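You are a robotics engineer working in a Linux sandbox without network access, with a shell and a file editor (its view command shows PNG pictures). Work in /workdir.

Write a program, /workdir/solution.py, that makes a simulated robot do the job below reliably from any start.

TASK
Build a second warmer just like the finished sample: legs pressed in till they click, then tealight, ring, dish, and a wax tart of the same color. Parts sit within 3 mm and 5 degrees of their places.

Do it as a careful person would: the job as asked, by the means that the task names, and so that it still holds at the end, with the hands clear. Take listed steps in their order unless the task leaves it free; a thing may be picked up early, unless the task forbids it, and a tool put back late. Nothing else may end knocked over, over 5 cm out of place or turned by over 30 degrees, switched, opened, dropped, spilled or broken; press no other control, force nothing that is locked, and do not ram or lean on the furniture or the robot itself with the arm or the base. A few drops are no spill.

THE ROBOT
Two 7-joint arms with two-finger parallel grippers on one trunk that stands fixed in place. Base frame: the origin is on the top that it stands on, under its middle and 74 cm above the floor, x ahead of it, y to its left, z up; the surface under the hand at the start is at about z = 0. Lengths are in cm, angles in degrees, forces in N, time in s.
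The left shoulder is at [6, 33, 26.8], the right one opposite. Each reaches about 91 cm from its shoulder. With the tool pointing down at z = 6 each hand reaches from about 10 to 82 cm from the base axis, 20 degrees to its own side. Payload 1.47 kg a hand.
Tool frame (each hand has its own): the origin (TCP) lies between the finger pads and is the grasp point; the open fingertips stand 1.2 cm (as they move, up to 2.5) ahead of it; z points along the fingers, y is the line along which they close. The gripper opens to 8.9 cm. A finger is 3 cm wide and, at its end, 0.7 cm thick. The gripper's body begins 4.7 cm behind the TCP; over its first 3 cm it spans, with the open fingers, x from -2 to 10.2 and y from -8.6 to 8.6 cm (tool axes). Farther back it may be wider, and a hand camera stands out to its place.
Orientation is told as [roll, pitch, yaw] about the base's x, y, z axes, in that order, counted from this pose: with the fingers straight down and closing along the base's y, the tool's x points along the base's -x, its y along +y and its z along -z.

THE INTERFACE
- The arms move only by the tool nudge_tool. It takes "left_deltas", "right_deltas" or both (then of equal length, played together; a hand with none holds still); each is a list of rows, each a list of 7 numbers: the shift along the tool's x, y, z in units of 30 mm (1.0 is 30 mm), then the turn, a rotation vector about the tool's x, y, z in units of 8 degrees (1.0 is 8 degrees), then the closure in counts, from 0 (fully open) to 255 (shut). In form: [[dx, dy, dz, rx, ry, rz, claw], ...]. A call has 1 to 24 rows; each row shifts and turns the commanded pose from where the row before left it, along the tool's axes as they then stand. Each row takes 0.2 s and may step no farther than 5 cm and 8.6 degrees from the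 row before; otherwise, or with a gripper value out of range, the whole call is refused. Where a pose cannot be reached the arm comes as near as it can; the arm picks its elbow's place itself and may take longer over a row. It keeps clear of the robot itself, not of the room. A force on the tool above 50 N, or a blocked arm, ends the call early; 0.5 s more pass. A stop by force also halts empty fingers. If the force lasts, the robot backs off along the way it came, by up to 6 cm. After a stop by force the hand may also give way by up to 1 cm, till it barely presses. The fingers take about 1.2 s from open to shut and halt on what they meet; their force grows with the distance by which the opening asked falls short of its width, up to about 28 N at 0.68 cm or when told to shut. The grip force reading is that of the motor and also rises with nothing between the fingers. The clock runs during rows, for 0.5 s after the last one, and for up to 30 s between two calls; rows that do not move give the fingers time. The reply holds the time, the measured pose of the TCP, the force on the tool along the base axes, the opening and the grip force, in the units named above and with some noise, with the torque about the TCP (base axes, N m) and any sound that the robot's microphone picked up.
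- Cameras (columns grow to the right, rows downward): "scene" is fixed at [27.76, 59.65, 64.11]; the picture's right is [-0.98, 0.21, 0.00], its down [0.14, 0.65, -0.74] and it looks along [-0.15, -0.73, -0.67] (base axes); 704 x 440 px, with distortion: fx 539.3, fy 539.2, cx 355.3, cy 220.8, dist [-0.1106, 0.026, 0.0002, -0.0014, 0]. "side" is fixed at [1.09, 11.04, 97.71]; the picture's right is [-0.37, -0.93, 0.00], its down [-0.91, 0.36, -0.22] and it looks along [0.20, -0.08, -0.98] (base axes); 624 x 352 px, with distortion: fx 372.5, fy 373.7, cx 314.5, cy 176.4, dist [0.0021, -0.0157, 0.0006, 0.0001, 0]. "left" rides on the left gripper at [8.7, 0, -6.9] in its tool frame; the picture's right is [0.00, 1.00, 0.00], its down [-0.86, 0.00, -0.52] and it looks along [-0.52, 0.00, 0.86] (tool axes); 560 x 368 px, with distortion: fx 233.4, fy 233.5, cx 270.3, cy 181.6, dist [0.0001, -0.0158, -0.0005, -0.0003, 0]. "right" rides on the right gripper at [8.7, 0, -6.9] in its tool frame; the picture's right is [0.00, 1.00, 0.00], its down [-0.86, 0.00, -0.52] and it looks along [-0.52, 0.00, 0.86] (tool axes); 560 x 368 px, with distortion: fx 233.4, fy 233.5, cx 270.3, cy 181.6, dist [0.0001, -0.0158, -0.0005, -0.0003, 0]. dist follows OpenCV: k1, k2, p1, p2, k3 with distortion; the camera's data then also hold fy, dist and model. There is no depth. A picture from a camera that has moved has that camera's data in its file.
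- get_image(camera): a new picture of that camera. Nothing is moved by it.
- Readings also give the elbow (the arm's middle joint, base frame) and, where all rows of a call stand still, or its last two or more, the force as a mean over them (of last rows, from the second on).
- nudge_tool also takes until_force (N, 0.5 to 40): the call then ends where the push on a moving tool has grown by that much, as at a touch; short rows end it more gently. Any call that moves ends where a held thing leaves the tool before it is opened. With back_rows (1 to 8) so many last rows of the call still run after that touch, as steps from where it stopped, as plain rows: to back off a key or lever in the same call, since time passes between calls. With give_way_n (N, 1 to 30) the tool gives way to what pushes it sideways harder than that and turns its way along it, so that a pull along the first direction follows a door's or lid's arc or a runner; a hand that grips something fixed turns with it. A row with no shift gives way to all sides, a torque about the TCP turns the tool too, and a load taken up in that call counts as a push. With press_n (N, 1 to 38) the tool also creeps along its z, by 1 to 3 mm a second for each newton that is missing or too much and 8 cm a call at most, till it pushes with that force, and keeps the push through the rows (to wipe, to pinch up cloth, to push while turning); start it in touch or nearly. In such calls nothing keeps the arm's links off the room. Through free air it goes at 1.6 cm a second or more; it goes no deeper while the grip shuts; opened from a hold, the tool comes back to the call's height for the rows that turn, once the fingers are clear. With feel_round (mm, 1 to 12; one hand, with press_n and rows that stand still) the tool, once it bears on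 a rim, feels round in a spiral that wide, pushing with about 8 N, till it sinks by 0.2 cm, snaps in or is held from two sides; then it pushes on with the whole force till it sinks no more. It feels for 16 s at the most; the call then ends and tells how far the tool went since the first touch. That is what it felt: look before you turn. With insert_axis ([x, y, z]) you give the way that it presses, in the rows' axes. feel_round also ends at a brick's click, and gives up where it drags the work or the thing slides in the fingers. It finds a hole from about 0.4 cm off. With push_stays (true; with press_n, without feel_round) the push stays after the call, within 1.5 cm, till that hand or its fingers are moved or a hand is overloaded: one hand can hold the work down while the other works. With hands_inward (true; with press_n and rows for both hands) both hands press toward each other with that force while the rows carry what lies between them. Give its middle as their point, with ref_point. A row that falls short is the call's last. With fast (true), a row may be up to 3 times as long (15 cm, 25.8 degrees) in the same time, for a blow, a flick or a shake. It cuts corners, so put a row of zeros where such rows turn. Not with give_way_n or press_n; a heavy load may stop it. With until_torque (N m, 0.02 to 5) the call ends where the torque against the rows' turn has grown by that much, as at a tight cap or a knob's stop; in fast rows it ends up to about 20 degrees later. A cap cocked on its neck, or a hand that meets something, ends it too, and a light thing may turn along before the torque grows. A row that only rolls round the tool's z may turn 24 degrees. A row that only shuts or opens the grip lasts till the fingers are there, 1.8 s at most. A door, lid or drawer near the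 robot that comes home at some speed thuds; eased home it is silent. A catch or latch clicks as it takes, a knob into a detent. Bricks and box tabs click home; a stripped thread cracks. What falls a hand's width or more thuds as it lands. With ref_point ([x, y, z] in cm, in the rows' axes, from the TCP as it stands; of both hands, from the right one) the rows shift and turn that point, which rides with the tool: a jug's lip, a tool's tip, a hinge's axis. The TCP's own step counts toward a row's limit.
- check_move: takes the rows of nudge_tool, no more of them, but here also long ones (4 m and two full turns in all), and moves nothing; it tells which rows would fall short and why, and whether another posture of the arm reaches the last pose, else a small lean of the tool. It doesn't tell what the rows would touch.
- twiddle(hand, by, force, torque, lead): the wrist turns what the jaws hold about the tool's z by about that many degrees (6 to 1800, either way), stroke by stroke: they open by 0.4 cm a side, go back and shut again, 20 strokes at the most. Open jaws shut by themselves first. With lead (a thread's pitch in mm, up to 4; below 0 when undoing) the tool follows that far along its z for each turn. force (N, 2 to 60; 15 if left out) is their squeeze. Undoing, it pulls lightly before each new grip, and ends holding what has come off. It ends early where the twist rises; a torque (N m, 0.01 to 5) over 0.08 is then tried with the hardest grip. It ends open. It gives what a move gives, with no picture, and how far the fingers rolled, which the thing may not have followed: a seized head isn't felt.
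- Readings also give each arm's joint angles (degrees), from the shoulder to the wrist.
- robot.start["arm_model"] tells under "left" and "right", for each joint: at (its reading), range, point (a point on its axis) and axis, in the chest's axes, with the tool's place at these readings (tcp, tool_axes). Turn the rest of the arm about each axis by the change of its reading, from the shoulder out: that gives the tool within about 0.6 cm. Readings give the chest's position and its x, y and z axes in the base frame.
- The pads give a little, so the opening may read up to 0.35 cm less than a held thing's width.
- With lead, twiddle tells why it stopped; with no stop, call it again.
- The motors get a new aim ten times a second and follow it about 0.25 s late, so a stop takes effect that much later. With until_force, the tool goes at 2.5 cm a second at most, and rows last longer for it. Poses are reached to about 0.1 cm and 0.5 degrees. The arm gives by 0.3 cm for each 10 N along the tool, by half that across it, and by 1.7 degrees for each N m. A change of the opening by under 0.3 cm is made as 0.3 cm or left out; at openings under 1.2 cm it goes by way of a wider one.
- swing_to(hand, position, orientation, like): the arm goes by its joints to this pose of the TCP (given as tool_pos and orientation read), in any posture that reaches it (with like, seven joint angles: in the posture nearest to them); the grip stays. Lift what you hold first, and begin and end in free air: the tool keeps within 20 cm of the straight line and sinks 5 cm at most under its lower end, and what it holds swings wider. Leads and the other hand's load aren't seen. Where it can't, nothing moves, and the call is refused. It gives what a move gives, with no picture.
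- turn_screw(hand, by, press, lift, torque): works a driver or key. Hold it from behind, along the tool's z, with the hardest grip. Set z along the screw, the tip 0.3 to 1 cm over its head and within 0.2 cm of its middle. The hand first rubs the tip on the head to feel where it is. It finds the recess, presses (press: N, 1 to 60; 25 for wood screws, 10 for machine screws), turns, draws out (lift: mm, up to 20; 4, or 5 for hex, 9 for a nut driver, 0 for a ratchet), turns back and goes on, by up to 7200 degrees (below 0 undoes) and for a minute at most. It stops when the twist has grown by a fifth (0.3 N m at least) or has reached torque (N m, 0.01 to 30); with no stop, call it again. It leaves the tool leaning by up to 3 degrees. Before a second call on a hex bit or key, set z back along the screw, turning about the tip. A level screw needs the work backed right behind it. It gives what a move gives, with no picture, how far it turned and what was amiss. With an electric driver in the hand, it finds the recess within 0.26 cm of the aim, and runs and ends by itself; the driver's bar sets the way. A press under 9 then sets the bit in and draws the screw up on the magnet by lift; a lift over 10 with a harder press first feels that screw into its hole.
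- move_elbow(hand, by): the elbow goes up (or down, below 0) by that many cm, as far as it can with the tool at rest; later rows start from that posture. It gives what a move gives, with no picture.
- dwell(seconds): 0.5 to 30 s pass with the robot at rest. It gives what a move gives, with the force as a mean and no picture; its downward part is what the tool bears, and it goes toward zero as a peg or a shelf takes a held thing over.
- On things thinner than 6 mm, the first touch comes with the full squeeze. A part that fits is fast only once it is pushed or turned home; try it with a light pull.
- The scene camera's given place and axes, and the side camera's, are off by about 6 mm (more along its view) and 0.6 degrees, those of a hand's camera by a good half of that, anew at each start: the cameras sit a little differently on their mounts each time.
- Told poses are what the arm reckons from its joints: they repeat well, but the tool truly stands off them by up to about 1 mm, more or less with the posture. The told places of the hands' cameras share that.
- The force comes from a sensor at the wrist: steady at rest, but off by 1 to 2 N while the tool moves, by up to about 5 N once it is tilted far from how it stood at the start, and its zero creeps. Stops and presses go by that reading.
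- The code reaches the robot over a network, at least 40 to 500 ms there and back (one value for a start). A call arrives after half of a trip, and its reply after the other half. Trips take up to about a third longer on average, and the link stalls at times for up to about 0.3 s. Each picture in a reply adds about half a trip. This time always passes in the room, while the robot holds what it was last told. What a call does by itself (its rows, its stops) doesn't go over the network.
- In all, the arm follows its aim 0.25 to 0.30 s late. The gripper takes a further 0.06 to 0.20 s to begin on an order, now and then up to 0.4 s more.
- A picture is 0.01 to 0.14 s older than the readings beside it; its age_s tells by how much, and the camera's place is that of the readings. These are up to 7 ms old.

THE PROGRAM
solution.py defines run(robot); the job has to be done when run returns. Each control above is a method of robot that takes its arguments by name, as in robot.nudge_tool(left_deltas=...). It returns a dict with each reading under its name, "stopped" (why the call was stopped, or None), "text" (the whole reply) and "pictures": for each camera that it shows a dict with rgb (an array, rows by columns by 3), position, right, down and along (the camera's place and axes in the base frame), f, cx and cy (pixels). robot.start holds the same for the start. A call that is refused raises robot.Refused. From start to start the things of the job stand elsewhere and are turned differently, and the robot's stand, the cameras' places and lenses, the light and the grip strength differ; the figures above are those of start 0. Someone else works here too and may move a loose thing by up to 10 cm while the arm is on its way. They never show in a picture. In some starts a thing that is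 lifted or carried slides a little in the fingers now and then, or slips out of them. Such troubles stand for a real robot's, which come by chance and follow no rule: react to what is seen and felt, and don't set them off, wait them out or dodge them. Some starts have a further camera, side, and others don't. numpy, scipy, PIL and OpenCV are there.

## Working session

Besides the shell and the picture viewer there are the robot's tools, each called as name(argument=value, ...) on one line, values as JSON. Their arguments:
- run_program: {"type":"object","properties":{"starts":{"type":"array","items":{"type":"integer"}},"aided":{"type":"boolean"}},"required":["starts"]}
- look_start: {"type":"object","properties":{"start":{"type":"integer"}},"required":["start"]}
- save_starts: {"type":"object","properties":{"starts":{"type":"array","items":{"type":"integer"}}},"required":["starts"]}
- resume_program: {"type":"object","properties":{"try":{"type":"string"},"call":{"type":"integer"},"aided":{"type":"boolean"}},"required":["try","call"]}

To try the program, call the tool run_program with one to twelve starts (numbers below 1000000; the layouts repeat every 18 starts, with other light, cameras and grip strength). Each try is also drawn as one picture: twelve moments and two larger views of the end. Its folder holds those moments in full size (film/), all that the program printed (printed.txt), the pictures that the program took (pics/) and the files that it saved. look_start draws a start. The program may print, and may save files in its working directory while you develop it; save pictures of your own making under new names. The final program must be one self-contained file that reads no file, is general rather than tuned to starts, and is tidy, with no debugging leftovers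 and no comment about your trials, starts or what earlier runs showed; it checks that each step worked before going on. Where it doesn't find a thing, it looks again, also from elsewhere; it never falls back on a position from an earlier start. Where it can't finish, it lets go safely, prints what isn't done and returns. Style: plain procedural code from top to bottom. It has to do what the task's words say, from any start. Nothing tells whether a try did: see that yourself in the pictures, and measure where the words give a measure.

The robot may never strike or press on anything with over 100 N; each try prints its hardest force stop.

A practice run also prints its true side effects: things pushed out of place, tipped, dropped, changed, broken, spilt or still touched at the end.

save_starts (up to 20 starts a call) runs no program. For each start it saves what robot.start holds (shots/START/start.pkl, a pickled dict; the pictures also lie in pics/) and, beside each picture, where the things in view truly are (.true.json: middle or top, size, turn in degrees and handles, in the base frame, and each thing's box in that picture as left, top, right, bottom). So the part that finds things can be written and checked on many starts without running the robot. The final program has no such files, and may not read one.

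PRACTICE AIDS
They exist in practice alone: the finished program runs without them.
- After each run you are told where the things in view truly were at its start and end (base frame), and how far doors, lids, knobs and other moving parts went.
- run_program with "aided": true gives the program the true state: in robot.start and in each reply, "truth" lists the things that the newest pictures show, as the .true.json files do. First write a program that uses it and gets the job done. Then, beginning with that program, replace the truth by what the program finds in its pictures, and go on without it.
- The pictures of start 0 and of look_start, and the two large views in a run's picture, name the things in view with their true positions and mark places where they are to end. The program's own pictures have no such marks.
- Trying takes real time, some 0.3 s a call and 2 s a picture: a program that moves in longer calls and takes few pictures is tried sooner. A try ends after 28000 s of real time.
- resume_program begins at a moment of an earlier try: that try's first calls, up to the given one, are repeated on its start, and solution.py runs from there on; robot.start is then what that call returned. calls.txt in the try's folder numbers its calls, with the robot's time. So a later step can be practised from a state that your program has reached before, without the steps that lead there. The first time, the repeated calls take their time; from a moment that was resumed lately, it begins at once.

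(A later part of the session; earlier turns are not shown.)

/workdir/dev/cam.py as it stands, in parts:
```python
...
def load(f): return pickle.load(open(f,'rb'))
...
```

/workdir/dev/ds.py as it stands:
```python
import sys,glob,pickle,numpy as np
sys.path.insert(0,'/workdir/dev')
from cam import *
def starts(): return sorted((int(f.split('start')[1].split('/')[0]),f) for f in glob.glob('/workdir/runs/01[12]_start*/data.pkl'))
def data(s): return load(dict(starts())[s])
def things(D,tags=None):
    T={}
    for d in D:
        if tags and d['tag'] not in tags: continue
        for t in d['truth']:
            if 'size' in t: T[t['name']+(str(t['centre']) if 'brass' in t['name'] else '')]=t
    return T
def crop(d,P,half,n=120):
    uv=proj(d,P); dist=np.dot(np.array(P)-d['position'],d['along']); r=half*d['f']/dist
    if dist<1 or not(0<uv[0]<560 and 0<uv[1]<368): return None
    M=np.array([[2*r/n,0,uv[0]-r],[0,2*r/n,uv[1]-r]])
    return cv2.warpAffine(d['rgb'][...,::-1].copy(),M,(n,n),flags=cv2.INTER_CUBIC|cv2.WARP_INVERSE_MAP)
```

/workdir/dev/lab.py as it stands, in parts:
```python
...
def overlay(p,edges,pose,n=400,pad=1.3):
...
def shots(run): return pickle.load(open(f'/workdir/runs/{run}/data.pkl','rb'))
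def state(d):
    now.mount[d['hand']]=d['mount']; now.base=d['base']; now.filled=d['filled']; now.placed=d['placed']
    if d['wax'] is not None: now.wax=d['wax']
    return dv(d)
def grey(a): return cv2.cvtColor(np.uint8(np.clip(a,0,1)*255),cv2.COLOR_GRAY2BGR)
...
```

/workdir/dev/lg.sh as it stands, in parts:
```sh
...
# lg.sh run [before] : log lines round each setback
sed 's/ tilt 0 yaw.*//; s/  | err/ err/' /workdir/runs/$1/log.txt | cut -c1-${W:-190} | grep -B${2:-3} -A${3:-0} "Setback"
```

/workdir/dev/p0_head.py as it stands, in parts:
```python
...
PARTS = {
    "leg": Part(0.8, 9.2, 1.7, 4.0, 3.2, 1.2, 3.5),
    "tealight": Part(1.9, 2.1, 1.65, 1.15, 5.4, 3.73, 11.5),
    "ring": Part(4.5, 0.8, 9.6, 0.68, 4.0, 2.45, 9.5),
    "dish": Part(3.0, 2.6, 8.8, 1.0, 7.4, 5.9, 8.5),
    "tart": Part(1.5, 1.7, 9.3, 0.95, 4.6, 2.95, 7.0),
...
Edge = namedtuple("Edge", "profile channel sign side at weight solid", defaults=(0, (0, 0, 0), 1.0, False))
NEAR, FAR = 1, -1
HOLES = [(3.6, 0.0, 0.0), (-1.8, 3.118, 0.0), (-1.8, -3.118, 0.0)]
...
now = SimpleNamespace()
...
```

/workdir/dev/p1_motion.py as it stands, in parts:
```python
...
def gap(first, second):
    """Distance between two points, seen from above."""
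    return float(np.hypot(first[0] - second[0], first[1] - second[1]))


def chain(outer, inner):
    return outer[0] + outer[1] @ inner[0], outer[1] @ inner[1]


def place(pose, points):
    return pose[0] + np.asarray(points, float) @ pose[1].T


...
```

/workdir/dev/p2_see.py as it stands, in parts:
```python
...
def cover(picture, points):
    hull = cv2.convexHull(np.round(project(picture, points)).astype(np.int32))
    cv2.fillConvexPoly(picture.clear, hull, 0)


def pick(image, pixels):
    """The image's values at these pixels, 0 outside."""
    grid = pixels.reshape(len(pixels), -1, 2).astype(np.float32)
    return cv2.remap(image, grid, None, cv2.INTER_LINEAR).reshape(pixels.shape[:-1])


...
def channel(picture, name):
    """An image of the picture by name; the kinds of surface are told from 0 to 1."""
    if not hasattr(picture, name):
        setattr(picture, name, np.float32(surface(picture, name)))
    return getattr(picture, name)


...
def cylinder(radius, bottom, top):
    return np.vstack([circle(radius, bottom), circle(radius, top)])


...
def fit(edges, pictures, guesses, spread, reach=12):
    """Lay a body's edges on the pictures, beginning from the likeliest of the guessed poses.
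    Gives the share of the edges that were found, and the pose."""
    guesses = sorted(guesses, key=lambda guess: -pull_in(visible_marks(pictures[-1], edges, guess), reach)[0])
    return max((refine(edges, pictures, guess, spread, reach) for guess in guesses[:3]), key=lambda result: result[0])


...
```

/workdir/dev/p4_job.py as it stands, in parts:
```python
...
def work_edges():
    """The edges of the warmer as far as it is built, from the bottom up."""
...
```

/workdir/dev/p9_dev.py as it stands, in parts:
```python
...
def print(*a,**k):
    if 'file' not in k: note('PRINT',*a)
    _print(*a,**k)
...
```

run_program(starts=[12,13,14,15], aided=true)

```text
start 12: the program ran to its end; ended at 358 s after 297 calls; force stops 0; side effects: none; picture: runs/021_start12/film.png
truly, at the start (base frame, cm): warmer base middle [16.9, -15.2, 1.2], turned 12.0 degrees; tall tealight middle [21.3, 2.8, 1.1], turned 84.0 degrees; warmer ring middle [22.6, -30.3, 1.1], turned 53.0 degrees; warmer dish middle [14.9, -49.0, 1.3], turned 7.0 degrees; pink wax tart middle [54.4, -6.0, 0.9], turned -179.0 degrees; brass leg middle [32.6, 4.2, 5.9], turned -73.0 degrees; brass leg middle [34.1, -0.6, 5.9], turned -73.0 degrees; brass leg middle [35.6, -5.3, 5.9], turned -73.0 degrees; sample warmer middle [45.0, -17.0, 7.7], turned -90.0 degrees; leg block middle [34.1, -0.6, 1.0], turned -73.0 degrees; leaflet middle [55.6, -55.0, 13.3], turned 90.0 degrees; green wax tart middle [34.0, -42.0, 0.9], turned -90.0 degrees; ring rest middle [26.5, -32.0, 0.5], turned -90.0 degrees; carousel turntable middle [73.0, -27.0, 10.3], turned 90.0 degrees; teal party t-shirt middle [76.4, 18.0, 0.2], its own corners (two of the hem, then the upper outer ends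) [[99.5, 34.7, 0.2], [99.5, 1.4, 0.2], [64.9, -7.2, 0.3], [64.9, 43.2, 0.3]], the middle of its top edge [56.1, 18.0, 0.2], 100% lying open
truly, at the end (base frame, cm): warmer base middle [16.9, -15.2, 1.2], turned 12.0 degrees; tall tealight middle [21.3, 2.8, 1.1], turned 84.0 degrees; warmer ring middle [22.6, -30.3, 1.1], turned 53.0 degrees; warmer dish middle [14.9, -49.0, 1.3], turned 7.0 degrees; pink wax tart middle [54.4, -6.0, 0.9], turned -179.0 degrees; brass leg middle [20.4, -16.3, 6.3], turned -32.0 degrees; brass leg middle [16.2, -11.7, 6.3], turned -93.0 degrees; brass leg middle [20.7, -7.9, 0.7], turned 16.0 degrees; green wax tart middle [34.0, -42.0, 0.9], turned -90.0 degrees; ring rest middle [26.5, -32.0, 0.5], turned -90.0 degrees; leaflet middle [55.6, -55.0, 13.3], turned 90.0 degrees
Setback: the leg slipped out of the fingers.
Setback: no hand can reach the leg.
Setback: no hand can reach the leg.
Setback: no hand can reach the leg.
Setback: no hand can reach the leg.
Setback: no hand can reach the leg.
Setback: no hand can reach the leg.
Setback: no hand can reach the leg.
Setback: no hand can reach the leg.
Not done: leg 3, tealight, ring, dish, tart.

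start 13: the program ran to its end; ended at 561 s after 388 calls; force stops 0; side effects: none; picture: runs/021_start13/film.png
truly, at the start (base frame, cm): warmer base middle [17.0, -2.4, 1.2], turned 124.0 degrees; tall tealight middle [27.6, 11.8, 1.1], turned 169.0 degrees; warmer ring middle [20.9, -23.3, 1.4], turned 92.0 degrees; warmer dish middle [24.2, -38.7, 1.3], turned 100.0 degrees; pink wax tart middle [21.3, -13.5, 0.9], turned -163.0 degrees; brass leg middle [42.0, 14.0, 5.9], turned -93.0 degrees; brass leg middle [41.7, 9.0, 5.9], turned -93.0 degrees; brass leg middle [41.4, 4.0, 5.9], turned -93.0 degrees; sample warmer middle [45.0, -7.0, 7.7], turned -90.0 degrees; leg block middle [41.7, 9.0, 1.0], turned -93.0 degrees; leaflet middle [55.6, -45.0, 13.3], turned 90.0 degrees; green wax tart middle [34.0, -32.0, 0.9], turned -90.0 degrees; carousel turntable middle [73.0, -17.0, 10.3], turned 90.0 degrees; ring rest middle [17.3, -24.5, 0.5], turned -70.0 degrees
truly, at the end (base frame, cm): warmer base middle [17.0, -2.4, 1.2], turned 123.0 degrees; tall tealight middle [17.0, -2.4, 2.7], turned -164.0 degrees; warmer ring middle [17.0, -2.4, 10.0], turned 123.0 degrees; warmer dish middle [16.9, -2.5, 10.1], turned -43.0 degrees; pink wax tart middle [17.0, -2.5, 10.2], turned 79.0 degrees; brass leg middle [14.0, -4.4, 6.3], turned -166.0 degrees; brass leg middle [20.2, -4.0, 6.3], turned -121.0 degrees; brass leg middle [16.8, 1.2, 6.3], turned -105.0 degrees
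Setback: the leg slipped out of the fingers.
Setback: the leg slipped out of the fingers.
Setback: the warmer is no longer where it was.
Setback: the warmer is no longer where it was.
Setback: the warmer is no longer where it was.
Setback: the warmer is no longer where it was.
The warmer is built.

start 14: the program ran to its end; ended at 520 s after 315 calls; force stops 0; side effects: none; picture: runs/021_start14/film.png
truly, at the start (base frame, cm): warmer base middle [22.2, -2.1, 1.2], turned -156.0 degrees; tall tealight middle [15.3, 9.6, 1.1], turned 96.0 degrees; warmer ring middle [21.9, -25.1, 1.4], turned 17.0 degrees; warmer dish middle [25.3, -44.4, 1.3], turned -142.0 degrees; pink wax tart middle [43.1, 7.1, 0.9], turned 33.0 degrees; brass leg middle [34.0, 19.1, 5.9], turned -129.0 degrees; brass leg middle [30.8, 15.3, 5.9], turned -129.0 degrees; brass leg middle [27.7, 11.4, 5.9], turned -129.0 degrees; leg block middle [30.8, 15.3, 1.0], turned -129.0 degrees; sample warmer middle [45.0, -7.0, 7.7], turned -90.0 degrees; green wax tart middle [34.0, -32.0, 0.9], turned -90.0 degrees; leaflet middle [55.6, -45.0, 13.3], turned 90.0 degrees; ring rest middle [19.8, -25.1, 0.5], turned -111.0 degrees; carousel turntable middle [73.0, -17.0, 10.3], turned 90.0 degrees
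truly, at the end (base frame, cm): warmer base middle [22.2, -2.1, 1.2], turned -156.0 degrees; tall tealight middle [15.3, 9.6, 1.1], turned 96.0 degrees; warmer ring middle [21.9, -25.1, 1.4], turned 17.0 degrees; warmer dish middle [25.3, -44.4, 1.3], turned -142.0 degrees; pink wax tart middle [43.1, 7.1, 0.9], turned 33.0 degrees; brass leg middle [23.7, -5.4, 6.3], turned -167.0 degrees; brass leg middle [35.5, -2.5, 0.7], turned 128.0 degrees; brass leg middle [18.7, -1.7, 6.3], turned -139.0 degrees
Setback: the leg slipped out of the fingers.
Setback: the leg slipped out of the fingers.
Setback: no hand can reach the leg.
Setback: the leg is no longer where it was.
Setback: no hand can reach the leg.
Setback: the leg is no longer where it was.
Setback: no hand can reach the leg.
Setback: the leg is no longer where it was.
Setback: no hand can reach the leg.
Setback: no hand can reach the leg.
Not done: leg 3, tealight, ring, dish, tart.

start 15: the program ran to its end; ended at 610 s after 434 calls; force stops 0; side effects: none; picture: runs/021_start15/film.png
truly, at the start (base frame, cm): warmer base middle [19.8, -20.5, 1.2], turned 8.0 degrees; tall tealight middle [11.6, 13.3, 1.1], turned -83.0 degrees; warmer ring middle [28.4, -36.2, 1.1], turned -18.0 degrees; warmer dish middle [20.3, -58.5, 1.3], turned -158.0 degrees; pink wax tart middle [6.5, -6.3, 0.9], turned 123.0 degrees; brass leg middle [21.9, 3.1, 5.9], turned -100.0 degrees; brass leg middle [21.0, -1.8, 5.9], turned -100.0 degrees; brass leg middle [20.1, -6.8, 5.9], turned -100.0 degrees; leaflet middle [50.6, -60.0, 13.3], turned 90.0 degrees; green wax tart middle [29.0, -47.0, 0.9], turned -90.0 degrees; sample warmer middle [40.0, -22.0, 7.7], turned -90.0 degrees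; ring rest middle [33.4, -35.6, 0.5], turned -67.0 degrees; leg block middle [21.0, -1.8, 1.0], turned -100.0 degrees; carousel turntable middle [68.0, -32.0, 10.3], turned 90.0 degrees; cream chime candle middle [69.0, -75.7, 5.8], turned 90.0 degrees
truly, at the end (base frame, cm): warmer base middle [19.9, -20.5, 1.2], turned 6.0 degrees; tall tealight middle [11.6, 13.3, 1.1], turned -83.0 degrees; warmer ring middle [28.4, -36.2, 1.1], turned -18.0 degrees; warmer dish middle [20.3, -58.5, 1.3], turned -158.0 degrees; pink wax tart middle [6.5, -6.3, 0.9], turned 123.0 degrees; brass leg middle [23.2, -22.0, 6.3], turned -80.0 degrees; brass leg middle [14.9, -16.8, 0.7], turned 129.0 degrees; brass leg middle [19.5, -17.0, 6.3], turned -109.0 degrees; green wax tart middle [29.0, -47.0, 0.9], turned -90.0 degrees; leaflet middle [50.6, -60.0, 13.3], turned 90.0 degrees; ring rest middle [33.4, -35.6, 0.5], turned -67.0 degrees
Setback: no view of the place could be reached.
Setback: the leg slipped out of the fingers.
Setback: the leg slipped out of the fingers.
Setback: no hand can reach the leg.
Setback: no hand can reach the leg.
Setback: no hand can reach the leg.
Setback: no hand can reach the leg.
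Setback: no hand can reach the leg.
Setback: no hand can reach the leg.
Setback: no hand can reach the leg.
Setback: no hand can reach the leg.
Not done: leg 3, tealight, ring, dish, tart.
```

```bash
cd /workdir; for s in 12 13 14 15; do echo == $s; grep -E "DROP|fallen|grip leg|PRINT|set down|feel|press| work" runs/021_start$s/log.txt | grep -v "^[0-9]* #[0-9]* work 0.[89]" | sed 's/  | err/ err/; s/PRINT Setback://' | cut -c1-165 | awk '/DROP/{p=1} p' | head -$([ $s = 13 ] && echo 30 || echo 14); done
```

```text
== 12
151 #18 FORCED DROP leg [29.03 -7.47 20.43] 
151 #18  the leg slipped out of the fingers. 
156 #19 grip leg right cost 1.25 yaw -75.00 lean 0.00 crowd 0.00 
178 #21 feel leg 0 0 left 0.26 True off [-0.01 0.06] 
185 #21 press 8 [0.02 -0.02 -0.48] F [-1.60 -1.30 20.40] True 
192 #22 grip leg right cost 1.80 yaw -120.00 lean 0.00 crowd 0.00 
214 #24 feel leg 0 0 left 0.21 True off [0.04 0.01] 
221 #24 press 8 [0.00 -0.01 -0.32] F [-0.10 -0.30 21.30] True 
237 #27 fallen 0.53 0.74 0.60 0.74 0.76 0.55 [0.25 -0.97 -0.03] [20.62 -8.02 0.65] err [-0.08 -0.12 -0.05] tilt 92 yaw 106
237 #27  no hand can reach the leg. 
253 #30 fallen 0.56 0.67 0.55 0.65 0.67 0.61 [0.25 -0.97 -0.03] [20.63 -7.94 0.66] err [-0.07 -0.04 -0.04] tilt 92 yaw 106
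253 #30  no hand can reach the leg. 
269 #33 fallen 0.53 0.69 0.52 0.70 0.71 0.54 [0.25 -0.97 -0.03] [20.60 -7.95 0.67] err [-0.10 -0.05 -0.03] tilt 92 yaw 106
269 #33  no hand can reach the leg. 
== 13
236 #26 FORCED DROP leg [13.79 -4.49 12.38] 
236 #26  the leg slipped out of the fingers. 
243 #27 grip leg right cost 1.58 yaw -146.13 lean 0.00 crowd 0.00 
264 #29 feel leg 0 0 left 0.04 True off [-0.04 -0.03] 
269 #29 press 7 [-0.08 -0.02 -0.21] F [-1.60 -2.80 21.50] True 
303 #32 feel tealight 0 0 left -0.08 True off [-0.02 0.05] 
349 #36 feel ring 0 0 left 0.05 True off [0.03 0.02] 
376 #40 work 0.49 [16.77 -2.49 -0.02] 93.31 err [-0.23 -0.09 -0.02] tilt 0 yaw 93
376 #40  the warmer is no longer where it was. 
389 #41 work 0.72 [16.84 -2.41 -0.08] 93.21 err [-0.16 -0.01 -0.08] tilt 0 yaw 93
406 #42 work 0.36 [16.88 -2.55 -0.03] 92.46 err [-0.12 -0.15 -0.03] tilt 0 yaw 93
406 #42  the warmer is no longer where it was. 
423 #43 work 0.75 [16.83 -2.40 -0.07] 92.92 err [-0.17 -0.00 -0.07] tilt 0 yaw 93
437 #44 work 0.34 [16.74 -2.45 -0.01] 93.16 err [-0.26 -0.05 -0.01] tilt 0 yaw 93
437 #44  the warmer is no longer where it was. 
451 #45 work 0.74 [16.84 -2.43 -0.08] 93.20 err [-0.16 -0.03 -0.08] tilt 0 yaw 93
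466 #46 work 0.32 [16.75 -2.55 -0.02] 93.56 err [-0.25 -0.15 -0.02] tilt 0 yaw 93
466 #46  the warmer is no longer where it was. 
480 #47 work 0.74 [16.84 -2.43 -0.06] 93.23 err [-0.16 -0.03 -0.06] tilt 0 yaw 93
497 #48 work 0.67 [16.88 -2.54 -0.00] 93.00 err [-0.12 -0.14 -0.00] tilt 0 yaw 93
506 #48 feel dish 0 0 left -0.04 True off [-0.04 -0.08] 
537 #52 work 0.73 [16.85 -2.60 -0.07] 91.58 err [-0.15 -0.20 -0.07] tilt 0 yaw 93
545 #52 feel tart 0 0 left -0.09 True off [0.06 -0.00] 
554 #53 work 0.75 [16.73 -2.51 -0.18] 94.25 err [-0.27 -0.11 -0.18] tilt 0 yaw 93
561 #53 PRINT The warmer is built. 
== 14
172 #19 FORCED DROP leg [18.63 -1.65 13.19] 
172 #19  the leg slipped out of the fingers. 
244 #29 grip leg left cost 0.56 yaw -135.00 lean 0.00 crowd 0.00 
269 #30 FORCED DROP leg [28.75 9.21 20.26] 
269 #30  the leg slipped out of the fingers. 
275 #31 grip leg left cost 0.03 yaw -210.00 lean 0.00 crowd 0.00 
305 #33 feel leg 0 0 left 0.02 True off [-0.00 0.07] 
311 #33 press 5 [0.00 -0.07 -0.12] F [-0.50 0.20 15.20] True 
320 #34 grip leg left cost 0.03 yaw -246.73 lean 0.00 crowd 0.00 
346 #36 feel leg 0 0 left 0.12 True off [0.00 0.03] 
354 #36 press 7 [-0.11 0.02 -0.25] F [0.30 0.90 19.40] True 
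375 #39 fallen 0.48 0.86 0.55 0.87 0.87 0.51 [-0.81 -0.58 -0.03] [35.50 -2.71 0.73] err [0.00 -0.21 0.03] tilt 92 yaw 98
375 #39  no hand can reach the leg. 
383 #40 grip leg left cost 0.72 yaw 53.32 lean 0.00 crowd 0.00 
== 15
219 #19 FORCED DROP leg [19.52 -16.88 13.25] 
219 #19  the leg slipped out of the fingers. 
293 #29 grip leg left cost 0.23 yaw 90.00 lean 0.00 crowd 0.00 
324 #31 feel leg 0 0 left 0.32 True off [-0.03 0.02] 
336 #31 press 11 [0.04 0.05 -0.56] F [0.20 1.50 20.30] True 
346 #32 grip leg left cost 0.06 yaw -240.00 lean 0.00 crowd 0.00 
368 #33 FORCED DROP leg [19.39 -17.06 20.81] 
368 #33  the leg slipped out of the fingers. 
374 #34 grip leg left cost 0.08 yaw -262.55 lean 0.00 crowd 0.00 
401 #36 feel leg 0 0 left 0.02 True off [0.07 0.03] 
407 #36 press 5 [-0.05 0.13 -0.17] F [-0.40 3.70 12.50] True 
430 #39 fallen 0.45 0.73 0.45 0.75 0.75 0.49 [-0.57 -0.82 -0.03] [14.98 -16.78 0.66] err [0.08 0.02 -0.04] tilt 92 yaw 99
430 #39  no hand can reach the leg. 
473 #42 fallen 0.54 0.70 0.57 0.73 0.75 0.57 [-0.57 -0.82 -0.03] [14.90 -16.83 0.75] err [-0.00 -0.03 0.05] tilt 92 yaw 99
```

```bash
cd /workdir && for r in 018_start3 018_start5 018_start6 019_start3 019_start8 019_start9; do echo == $r; awk '/ w (1\.1|2\.[34]|5\.[89]|3\.[67]|2\.9)[0-9]* /{if(!h){h=$1}} /left the tool/{print "held since",h,":",$0; h=0} / w (3\.[0-4]|8\.|4\.|5\.[0-5]|7\.)/{h=0}' runs/$r/moves.txt | sed 's/; the commanded.*//; s/F \[.*\] w/w/' | cut -c1-170; done; grep -A3 slipped runs/018_start[56]/log.txt | cut -c1-150
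```

```text
== 018_start3
held since 294.2 : 295.5 left 3 {} [34.28, -29.34, 6.61] [0.1, 0.4, -14.6] w 0.0  stopped in row 3 (left hand): the held thing left the tool
== 018_start5
== 018_start6
== 019_start3
held since 175.1 : 176.1 right 2 {} [30.95, -9.96, 16.83] [0.1, -0.1, -134.9] w 0.0 thud stopped in row 2 (right hand): the held thing left the tool
held since 313.1 : 314.5 left 3 {} [18.13, -2.54, 5.68] [0.1, 2.6, -154.5] w 0.0  stopped in row 3 (left hand): the held thing left the tool
== 019_start8
== 019_start9
held since 138.4 : 141.6 right 7 {} [27.64, 6.31, 20.27] [-0.2, 0.4, -109.3] w 0.0  stopped in row 4 (right hand): the held thing left the tool
runs/018_start5/log.txt:195 #21 PRINT Setback: the leg slipped out of the fingers. 
runs/018_start5/log.txt-200 #22 recognize leg 0.94 [30.92 -10.75 1.30]  | err [0.02 -0.05 -0.00] tilt 0 yaw 62
runs/018_start5/log.txt-200 #22 recognize leg 0.94 [22.96 -4.83 1.30]  | err [-0.04 -0.03 -0.00] tilt 0 yaw 54
runs/018_start5/log.txt-200 #22 grip leg right cost 0.17 yaw -120.00 lean 0.00 crowd 0.00 
--
runs/018_start6/log.txt:155 #18 PRINT Setback: the leg slipped out of the fingers. 
runs/018_start6/log.txt-162 #19 recognize leg 0.93 [34.03 9.71 1.30]  | err [0.03 0.01 -0.00] tilt 0 yaw 30
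runs/018_start6/log.txt-162 #19 recognize leg 0.94 [31.56 14.07 1.30]  | err [0.06 -0.03 -0.00] tilt 0 yaw 31
runs/018_start6/log.txt-162 #19 grip leg right cost 0.02 yaw -120.00 lean 0.00 crowd 0.00 
--
runs/018_start6/log.txt:230 #25 PRINT Setback: the leg slipped out of the fingers. 
runs/018_start6/log.txt-236 #26 recognize leg 0.94 [36.70 5.45 1.30]  | err [0.10 -0.05 -0.00] tilt 0 yaw 35
runs/018_start6/log.txt-236 #26 recognize leg 0.93 [34.05 9.69 1.30]  | err [0.05 -0.01 -0.00] tilt 0 yaw 30
runs/018_start6/log.txt-236 #26 fallen 0.59 [33.59 2.14 0.34] [-0.69 -0.72 -0.11] 
```

```bash
cd /workdir && for r in 018_start5 018_start6 019_start3 019_start8; do echo == $r; grep -B4 -m2 " w 0.0 " runs/$r/moves.txt | sed 's/; the commanded.*//; s/F \[.*\] w/w/' | cut -c1-150; done; grep -E "fallen|grip leg|feel leg|press|set down" runs/018_start[56]/log.txt | cut -c6-150
```

```text
== 018_start5
== 018_start6
== 019_start3
171.8 right 1 {} [36.06, 5.55, 9.02] [0.1, 0.1, -135.0] w 1.2  
173.1 right 3 {} [36.09, 5.49, 12.02] [0.1, 0.1, -135.0] w 1.2  
173.1 check right [31.  -9.9 13. ] -134.8 [16, 21, 21, 13, 9] every row is in reach
175.1 right 6 {} [31.05, -9.83, 20.82] [0.1, 0.2, -134.9] w 1.16  
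176.1 right 2 {} [30.95, -9.96, 16.83] [0.1, -0.1, -134.9] w 0.0 thud stopped in row 2 (right hand): the held thing left the tool
--
307.6 left 2 {'until_force': 6} [17.9, -2.69, 7.22] [-0.1, 2.9, -154.4] w 3.2  
309.8 left 7 {'until_force': 5} [18.1, -2.6, 3.2] [-0.1, 2.9, -154.4] w 3.2  
311.7 left 6 {'until_force': 4} [18.13, -2.57, 2.68] [0.1, 2.6, -154.5] w 3.2  
313.1 left 1 {} [18.14, -2.56, 2.67] [0.1, 2.6, -154.5] w 1.16  
314.5 left 3 {} [18.13, -2.54, 5.68] [0.1, 2.6, -154.5] w 0.0  stopped in row 3 (left hand): the held thing left the tool
== 019_start8
018_start5/log.txt:64 #7 survey [50.20 -15.70 0.00] [0.06 0.32] standing 3 base 0.96 [ 35. -32.] ring 0.89 [ 54. -62.] dish 0.94 [ 42. -49.] teal
018_start5/log.txt:138 #17 grip leg right cost 0.47 yaw -210.00 lean 0.00 crowd 0.00 
018_start5/log.txt:174 #19 press 7 [-0.03 -0.03 -0.24] F [-2.90 -0.90 19.90] True 
018_start5/log.txt:183 #20 grip leg right cost 0.17 yaw -135.00 lean 0.00 crowd 0.00 
018_start5/log.txt:200 #22 grip leg right cost 0.17 yaw -120.00 lean 0.00 crowd 0.00 
018_start5/log.txt:253 #24 press 7 [0.03 -0.01 -0.14] F [-1.10 1.10 19.80] True 
018_start5/log.txt:262 #25 fallen 0.61 [27.71 -13.90 0.63] [-0.71 -0.70 -0.07] 
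018_start5/log.txt:269 #26 fallen two views 0.49 [28.29 -13.33 1.71] [-0.71 -0.69 -0.11] 
018_start5/log.txt:275 #27 fallen 0.81 [26.96 -12.99 -0.28] [-0.85 -0.49 -0.22] 
018_start5/log.txt:281 #28 fallen two views 0.51 [27.74 -12.56 1.13] [-0.83 -0.47 -0.28] 
018_start5/log.txt:281 #28 grip leg right cost 16.28 yaw -150.36 lean 1.29 crowd 8.37 
018_start5/log.txt:298 #30 fallen 0.77 [27.14 -12.94 -0.15] [-0.85 -0.48 -0.20] 
018_start5/log.txt:305 #31 fallen two views 0.50 [27.94 -12.49 1.37] [-0.84 -0.48 -0.24] 
018_start5/log.txt:315 #31 grip leg left cost 18.53 yaw -149.99 lean 14.12 crowd 8.69 
018_start5/log.txt:331 #33 fallen 0.70 [28.50 -6.98 -0.39] [-0.58 0.78 -0.25] 
018_start5/log.txt:337 #34 fallen two views 0.46 [28.92 -7.55 0.83] [-0.57 0.77 -0.30] 
018_start5/log.txt:342 #35 fallen 0.61 [26.97 -9.69 0.97] [-0.98 0.21 -0.03] 
018_start5/log.txt:349 #36 fallen two views 0.45 [27.47 -9.82 1.71] [-0.98 0.19 -0.10] 
018_start5/log.txt:407 #44 survey [50.50 -15.70 0.00] [0.06 0.32] standing 1 base 0.75 [ 35. -32.] ring 0.90 [ 54. -62.] dish 0.94 [ 42. -50.] te
018_start5/log.txt:419 #45 grip leg left cost 2.20 yaw -240.00 lean 15.00 crowd 0.00 
018_start5/log.txt:454 #47 press 15 [-0.10 0.08 -0.56] F [0.00 -0.60 20.10] True 
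018_start5/log.txt:615 #62 set down tart left 0.20 [30.00 -20.00 0.00] 
018_start6/log.txt:60 #7 survey [44.80 -7.30 0.00] [-0.03 0.38] standing 3 base 0.84 [18. -6.] ring 0.91 [ 28. -23.] dish 0.94 [ 32. -47.] tealig
018_start6/log.txt:138 #17 grip leg right cost 0.32 yaw -75.00 lean 0.00 crowd 0.00 
018_start6/log.txt:162 #19 grip leg right cost 0.02 yaw -120.00 lean 0.00 crowd 0.00 
018_start6/log.txt:192 #21 press 5 [0.07 -0.01 -0.19] F [0.30 -4.40 15.90] True 
018_start6/log.txt:202 #22 fallen 0.59 [31.85 5.65 0.30] [-0.47 -0.88 -0.10] 
018_start6/log.txt:209 #23 fallen two views 0.42 [32.37 6.60 1.77] [-0.46 -0.87 -0.16] 
018_start6/log.txt:215 #24 grip leg right cost 0.33 yaw -135.00 lean 0.00 crowd 0.00 
018_start6/log.txt:236 #26 fallen 0.59 [33.59 2.14 0.34] [-0.69 -0.72 -0.11] 
018_start6/log.txt:244 #27 fallen two views 0.45 [34.12 2.70 1.44] [-0.68 -0.72 -0.15] 
018_start6/log.txt:250 #28 fallen 0.82 [34.57 1.55 -0.51] [-0.48 -0.85 -0.23] 
018_start6/log.txt:258 #29 fallen two views 0.52 [35.00 2.33 0.92] [-0.46 -0.84 -0.29] 
018_start6/log.txt:269 #30 fallen 0.69 [33.76 2.22 0.05] [-0.66 -0.72 -0.19] 
018_start6/log.txt:276 #31 fallen two views 0.44 [34.32 2.86 1.35] [-0.66 -0.71 -0.24] 
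018_start6/log.txt:282 #32 fallen 0.79 [36.67 1.08 -0.75] [-0.01 -0.96 -0.28] 
018_start6/log.txt:292 #33 fallen two views 0.49 [36.69 2.07 0.84] [-0.01 -0.94 -0.35] 
018_start6/log.txt:347 #41 survey [44.80 -6.70 0.00] [-0.03 0.38] standing 2 base 0.71 [18. -6.] ring 0.88 [ 28. -23.] dish 0.93 [ 31. -47.] teal
018_start6/log.txt:359 #42 grip leg left cost 0.22 yaw -225.00 lean 0.00 crowd 0.00 
018_start6/log.txt:395 #44 press 8 [-0.14 0.16 -0.53] F [-2.00 -0.30 18.70] True 
018_start6/log.txt:404 #45 grip leg left cost 0.32 yaw -195.00 lean 0.00 crowd 0.00 
018_start6/log.txt:438 #47 press 7 [-0.01 -0.06 -0.15] F [-1.20 1.30 22.40] True 
018_start6/log.txt:493 #50 set down tealight left 0.24 [26.00 4.00 0.00] 
```

```bash
cd /workdir && python3 - <<'E'
import sys; sys.path.insert(0,'dev')
from lab import *
rows=[]
for run,i in (('021_start14',39),('021_start12',27),('021_start15',39)):
    D=shots(run); p=state(D[i]); q=state(D[i-1])
    rows.append(np.hstack([q.rgb[...,::-1],p.rgb[...,::-1],grey(channel(p,'bare')*p.clear)]))
cv2.imwrite('/tmp/a.png',np.vstack(rows))
E
```

```text
(no output)
```

View /tmp/a.png

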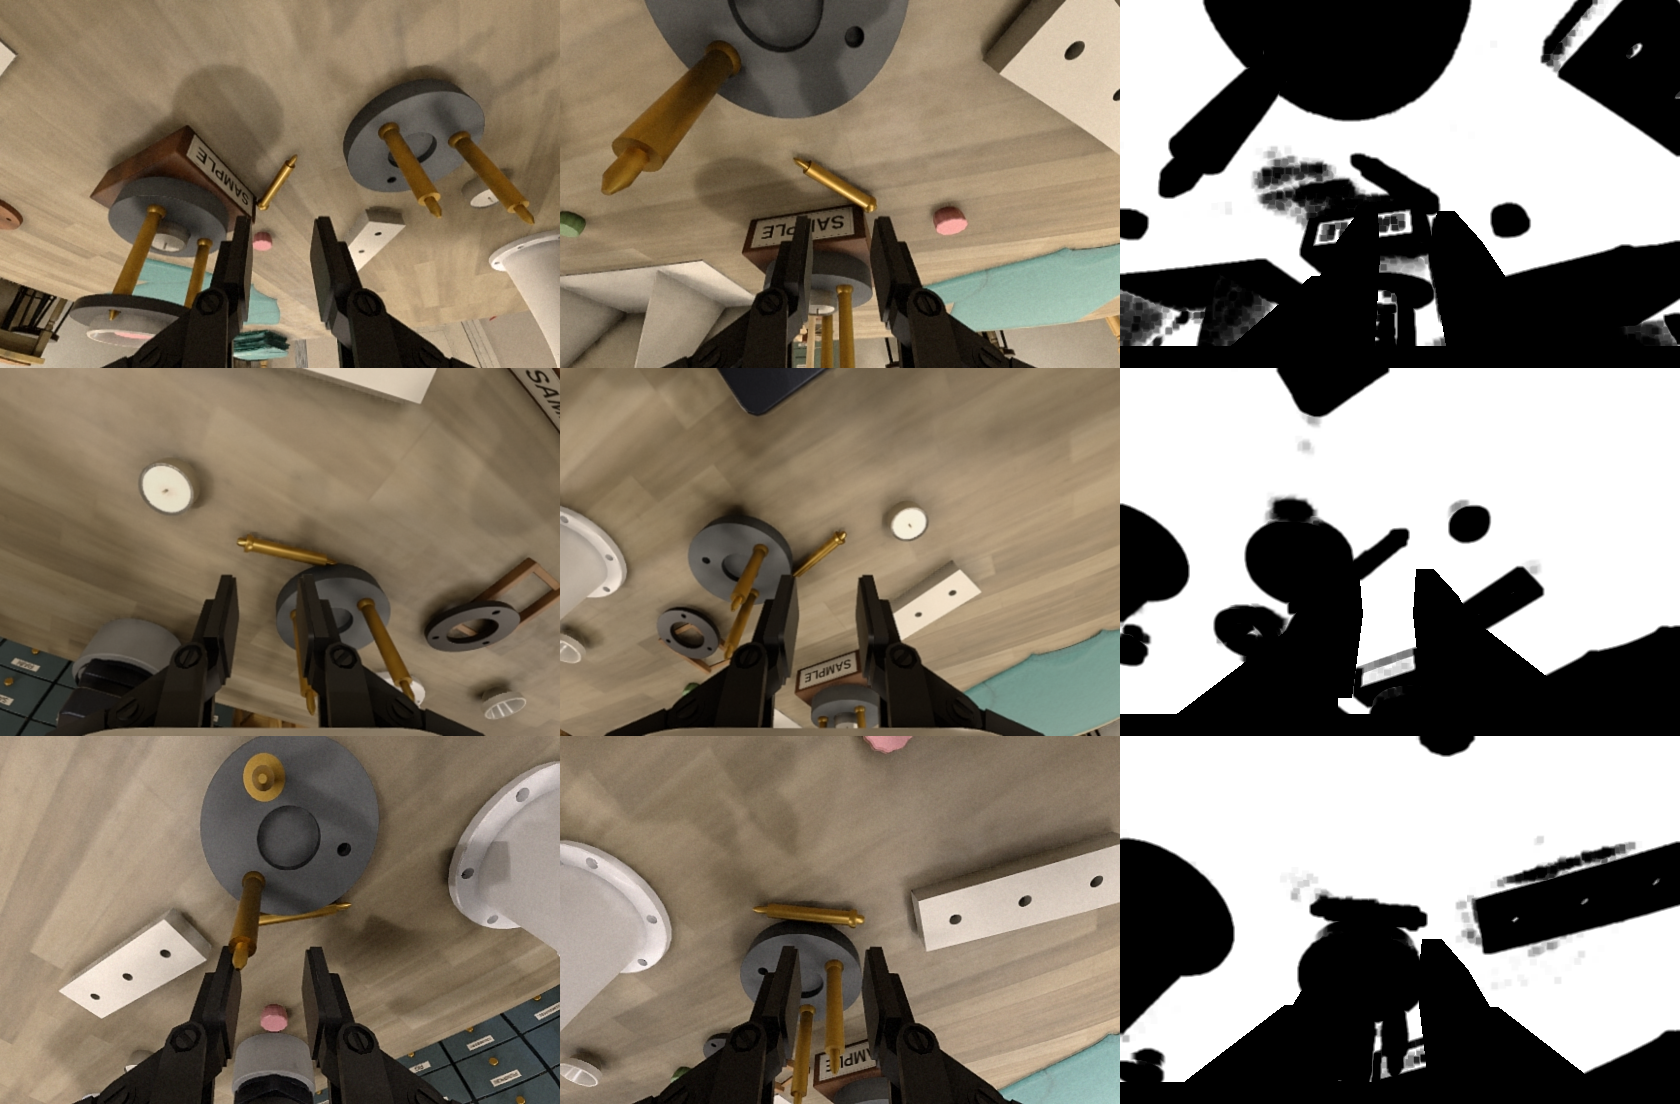

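```bash
cd /workdir && for s in 14 15; do sed 's/  | err/ err/; s/PRINT Setback://; s/ tilt 0 yaw.*//' runs/021_start$s/log.txt | awk '/DROP/{p=1} p' | head -16 | cut -c1-130; done; sed 's/  | err/ err/' runs/021_start15/log.txt | head -8 | cut -c1-130; python3 - <<'E'
import sys; sys.path.insert(0,'dev')
from lab import *
D=shots('021_start13'); ims=[]
for i in (40,42,44,48):
    d=D[i]; p=state(d); now.load=SimpleNamespace(kind=d['load'][0],hand=d['hand'],pose=d['load'][1]); part=PARTS['dish']
    cover(p,place(chain(p.tool,now.load.pose),cylinder(part.radius+0.2,0,part.height)))
    q,pose=fit(work_edges(),[p],[(now.base[0]*[1,1,0],now.base[1])],(0.5,0.5,0.1,0,0,3))
    ims.append(overlay(p,work_edges(),pose,400,1.2))
cv2.imwrite('/tmp/a.png',np.hstack(ims))
E
```

```text
172 #19 FORCED DROP leg [18.63 -1.65 13.19] 
172 #19  the leg slipped out of the fingers. 
180 #20 recognize leg 0.92 [18.49 -2.01 1.30] err [-0.21 -0.31 -0.50]
233 #28 survey [45.10 -7.30 0.00] [0.06 0.31] standing 2 base 0.89 [23. -2.] ring 0.88 [ 22. -25.] dish 0.94 [ 25. -45.] tealight 
244 #29 recognize leg 0.90 [30.77 15.10 1.30] err [-0.03 -0.20 -0.00]
244 #29 grip leg left cost 0.56 yaw -135.00 lean 0.00 crowd 0.00 
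252 #30 pregrasp leg 0.94 [30.78 15.04 1.30] err [-0.02 -0.26 0.00]
269 #30 FORCED DROP leg [28.75 9.21 20.26] 
269 #30  the leg slipped out of the fingers. 
275 #31 recognize leg 0.94 [34.01 18.97 1.30] err [0.01 -0.13 -0.00]
275 #31 grip leg left cost 0.03 yaw -210.00 lean 0.00 crowd 0.00 
281 #32 pregrasp leg 0.93 [33.88 19.00 1.30] err [-0.12 -0.10 0.00]
297 #33 load leg 0.89 [-0.03 -0.07 -0.11] in tool [0.10 0.08 7.86] [23.58 -5.48 5.08] err [-0.02 -0.08 -0.12] tilt 1 yaw 44
297 #33 work 0.80 [22.23 -2.26 -0.03] 53.27 err [0.03 -0.16 -0.03]
305 #33 feel leg 0 0 left 0.02 True off [-0.00 0.07] 
311 #33 press 5 [0.00 -0.07 -0.12] F [-0.50 0.20 15.20] True 
219 #19 FORCED DROP leg [19.52 -16.88 13.25] 
219 #19  the leg slipped out of the fingers. 
227 #20 recognize leg 0.90 [19.07 -17.30 1.30] err [-0.23 -0.30 -0.50]
281 #28 survey [40.00 -21.70 0.00] [-0.02 0.36] standing 2 base 0.89 [ 20. -20.] ring 0.89 [ 28. -36.] dish 0.89 [ 21. -59.] teali
293 #29 recognize leg 0.93 [22.08 3.14 1.30] err [0.18 0.04 -0.00]
293 #29 grip leg left cost 0.23 yaw 90.00 lean 0.00 crowd 0.00 
301 #30 pregrasp leg 0.94 [22.09 3.12 1.30] err [0.19 0.02 0.00]
316 #31 load leg 0.83 [0.11 0.08 -0.17] in tool [-0.07 -0.13 7.93] [23.26 -21.95 5.04] err [0.06 0.05 -0.06]
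316 #31 work 0.91 [19.92 -20.61 0.09] 97.45 err [0.12 -0.11 0.09]
324 #31 feel leg 0 0 left 0.32 True off [-0.03 0.02] 
336 #31 press 11 [0.04 0.05 -0.56] F [0.20 1.50 20.30] True 
346 #32 recognize leg 0.94 [21.20 -1.79 1.30] err [0.10 0.01 -0.00]
346 #32 grip leg left cost 0.06 yaw -240.00 lean 0.00 crowd 0.00 
352 #33 pregrasp leg 0.94 [21.21 -1.77 1.30] err [0.11 0.03 0.00]
368 #33 FORCED DROP leg [19.39 -17.06 20.81] 
368 #33  the leg slipped out of the fingers. 
77 #7 survey [39.70 -22.00 0.00] [-0.02 0.36] standing 3 base 0.95 [ 20. -21.] ring 0.93 [ 28. -36.] dish 0.92 [ 20. -58.] tealigh
89 #8 work 0.04 [20.09 -20.71 0.11] 1.35 err [0.29 -0.21 0.11] tilt 0 yaw 98
89 #8 find work 0.90 [20.26 -20.78 0.42] 97.33 err [0.46 -0.28 0.42] tilt 0 yaw 98
89 #8 PRINT Setback: no view of the place could be reached. 
149 #12 calibrate left 0.90 [-0.04 -0.08 0.55 -0.01 -0.00 -0.00] [19.98 -20.50 0.00] err [0.18 -0.00 0.00] tilt 0 yaw 98
185 #16 calibrate right 0.95 [0.05 -0.32 0.01 0.00 0.00 0.00] [19.84 -20.61 0.00] err [0.04 -0.11 0.00] tilt 0 yaw 98
192 #17 recognize leg 0.94 [20.11 -6.82 1.30] err [0.01 -0.02 -0.00] tilt 0 yaw 110
192 #17 grip leg right cost 2.11 yaw -105.00 lean 0.00 crowd 0.00 
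```

View /tmp/a.png

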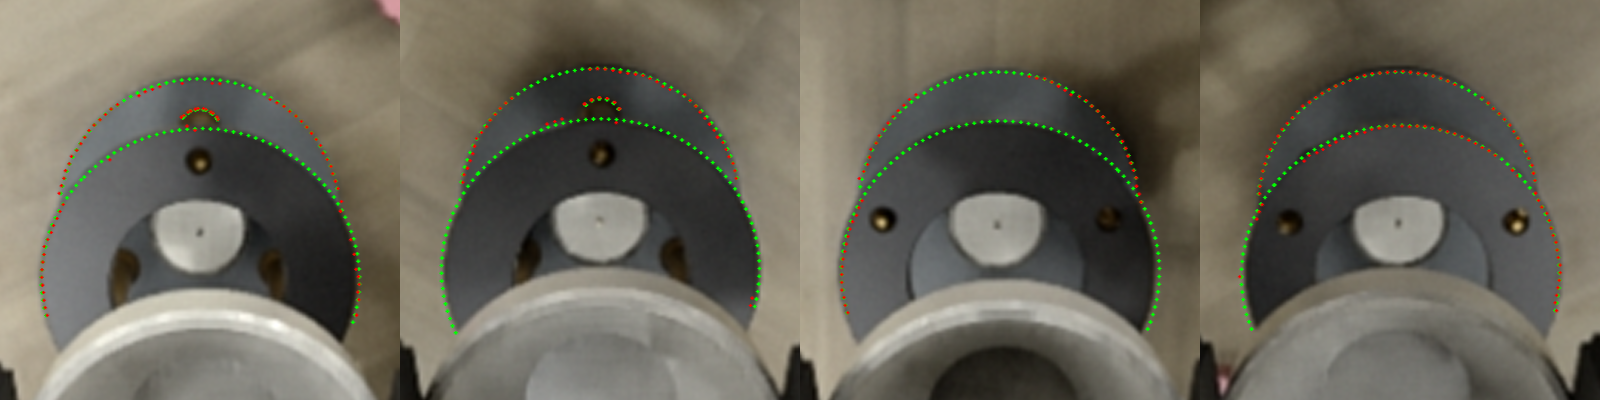

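```bash
cd /workdir && cat > dev/e_work.py <<'E'
import sys; sys.path.insert(0,'/workdir/dev')
from lab import *
import lab
def cases(pattern):
    for path in sorted(glob.glob(f'/workdir/runs/{pattern}/data.pkl')):
        run=path.split('/')[-2]; L=open(path[:-8]+'log.txt').read().splitlines()
        idx=sorted({int(l.split()[1][1:]) for l in L if l.split()[2]=='work'}); insp={int(l.split()[1][1:]):l.split()[3] for l in L if l.split()[2]=='seated'}
        D=shots(run)
        for i in idx:
            d=D[i]; t=[t for t in d['truth'] or [] if t['name']=='warmer base']
            if not t or not d['filled'] or gap(t[0]['centre'],d['base'][0])>1: continue
            d=dict(d); d['placed']=d['placed']+([insp[i]] if i in insp else []); yield run,i,d,np.array(t[0]['centre'])
def prep(d):
    p=state(d)
    if d['load'] and d['load'][0]:
        k=d['load'][0]; part=PARTS[k]
        if opening_of(d)<part.width+0.3 and abs(opening_of(d)-part.width)<0.3: cover(p,place(chain(p.tool,d['load'][1]),cylinder(part.radius+0.2,0,part.height)))
    return p
def opening_of(d): return d['opening']
if __name__=='__main__':
    C=[(r,i,d,t,prep(d)) for pat in ('018_*','019_*','021_*') for r,i,d,t in cases(pat)]
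    pickle.dump(C,open('/tmp/C.pkl','wb')); print(len(C))
E
python3 dev/e_work.py; cat > /tmp/v.py <<'E'
import sys; sys.path.insert(0,'/workdir/dev')
import lab
from lab import *
C=pickle.load(open('/tmp/C.pkl','rb'))
def contrast2(run, offsets):
    image, pixels = channel(run.picture, run.edge.channel), run.pixels[:, None] + offsets
    across = 0.75 * run.normals[:, None]
    step=(pick(image, pixels - across) - pick(image, pixels + across))
    return run.edge.sign*step if run.edge.sign else np.abs(step)
lab.contrast=contrast2
def variant(v):
    edges=work_edges()
    if v>=1: edges=[e._replace(sign=0) if e.side==NEAR and e.channel=='light' else e for e in edges]
    if v>=2 and 'ring' in now.placed:
        k=[i for i,e in enumerate(edges) if e.profile==((4.5,10.4),)][0]+1
        extra=[Edge(((0.33,10.4),),'light',-1,at=h,weight=2.0) for h in HOLES]*(v>=3)
        if 'dish' not in now.placed: extra+=[Edge(((2.5,10.4),),'light',0)]
        edges=edges[:k]+extra+edges[k:]
    return edges
for v in (0,1,2,3):
    R={}
    for r,i,d,t,p in C:
        if 'ring' not in d['placed'] and v>1: continue
        now.mount[d['hand']]=d['mount']; now.base=d['base']; now.filled=d['filled']; now.placed=d['placed']
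        q,pose=fit(variant(v),[p],[(now.base[0]*[1,1,0],now.base[1])],(0.5,0.5,0.1,0,0,3))
        q2,_=fit(variant(v),[p],[(now.base[0]*[1,1,0]+[3,2,0],now.base[1])],(0.5,0.5,0.1,0,0,3))
        R.setdefault((d['placed'] or ['legs'])[-1],[]).append((q,gap(pose[0],t),q2))
    for k,a in R.items():
        a=np.array(a); print(v,k,len(a),'q min/10%/med',np.percentile(a[:,0],[0,10,50]),'err med/90/max',np.percentile(a[:,1],[50,90,100]),'wrong q max',a[:,2].max().round(2))
E
python3 /tmp/v.py
```

```text
113
0 legs 37 q min/10%/med [0.88 0.89 0.94] err med/90/max [0.09 0.21 0.26] wrong q max 0.1
0 tealight 22 q min/10%/med [0.85 0.86 0.92] err med/90/max [0.1  0.2  0.22] wrong q max 0.12
0 ring 32 q min/10%/med [0.33 0.48 0.69] err med/90/max [0.15 0.24 0.29] wrong q max 0.15
0 dish 14 q min/10%/med [0.61 0.69 0.77] err med/90/max [0.13 0.22 0.25] wrong q max 0.09
0 tart 8 q min/10%/med [0.61 0.7  0.77] err med/90/max [0.13 0.21 0.3 ] wrong q max 0.1
1 legs 37 q min/10%/med [0.88 0.89 0.94] err med/90/max [0.09 0.21 0.26] wrong q max 0.15
1 tealight 22 q min/10%/med [0.84 0.86 0.92] err med/90/max [0.1  0.2  0.22] wrong q max 0.12
1 ring 32 q min/10%/med [0.48 0.62 0.72] err med/90/max [0.15 0.21 0.29] wrong q max 0.21
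1 dish 14 q min/10%/med [0.67 0.72 0.75] err med/90/max [0.13 0.22 0.25] wrong q max 0.09
1 tart 8 q min/10%/med [0.68 0.72 0.77] err med/90/max [0.14 0.22 0.3 ] wrong q max 0.12
2 ring 32 q min/10%/med [0.56 0.61 0.71] err med/90/max [0.15 0.2  0.28] wrong q max 0.2
2 dish 14 q min/10%/med [0.67 0.72 0.75] err med/90/max [0.13 0.22 0.25] wrong q max 0.09
2 tart 8 q min/10%/med [0.68 0.72 0.77] err med/90/max [0.14 0.22 0.3 ] wrong q max 0.12
3 ring 32 q min/10%/med [0.6  0.66 0.72] err med/90/max [0.16 0.2  0.29] wrong q max 0.19
3 dish 14 q min/10%/med [0.65 0.69 0.73] err med/90/max [0.13 0.21 0.24] wrong q max 0.14
3 tart 8 q min/10%/med [0.63 0.68 0.72] err med/90/max [0.14 0.21 0.29] wrong q max 0.15
```

```bash
cd /workdir && awk '$1>=80 && $1<=92' runs/021_start15/moves.txt | cut -c1-260 | awk 'NR<9 || (NR>27 && NR<36)'
```

```text
87.7 left 21 {} [24.16, -23.42, 18.23] [0.1, -0.1, 149.8] F [0.2, 0.1, -0.1] w 8.87  
88.8 left 1 {} [24.25, -23.46, 18.26] [0.1, 0.0, 149.9] F [0.0, 0.1, -0.1] w 8.87  
88.8 check left [ 20.2 -20.7  10.5] -30.0 [19, 19, 19, 19, 10] left hand would fall short: row 2, 3, 4, 5 (row 2: the arm would meet the other arm; short by 2.0 cm and 42.0 degrees; another posture of the arm reaches the last pose)
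88.8 check left [ 20.2 -20.8  10.5] -15.0 [19, 19, 19, 19, 10] left hand would fall short: row 2, 3, 4, 5 (row 2: the arm would meet the other arm; short by 1.9 cm and 35.0 degrees; another posture of the arm reaches the last pose)
88.8 check left [ 20.2 -20.8  10.5] 0.0 [19, 19, 23, 23, 10] left hand would fall short: row 4, 5 (row 4: the arm would meet the other arm; short by 5.8 cm and 42.0 degrees; another posture of the arm reaches the last pose)
88.8 check left [ 18.5 -19.7  10.2] -30.0 [19, 19, 19, 18, 10] left hand would fall short: row 2, 3, 4, 5 (row 2: the arm would meet the other arm; short by 2.0 cm and 41.0 degrees; no clear posture reaches the last pose from here; it does with the tool turned
88.8 check left [ 22.1 -21.3  10.2] -15.0 [19, 19, 19, 19, 10] left hand would fall short: row 2, 3, 4, 5 (row 2: the arm would meet the other arm; short by 1.9 cm and 38.0 degrees; another posture of the arm reaches the last pose)
88.8 check left [ 17.5 -19.2  15.6] -30.0 [19, 19, 19, 19, 16] left hand would fall short: row 2, 3, 4, 5 (row 2: the arm would meet the other arm; short by 2.1 cm and 42.0 degrees; no clear posture reaches the last pose from here; it does with the tool turned
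```

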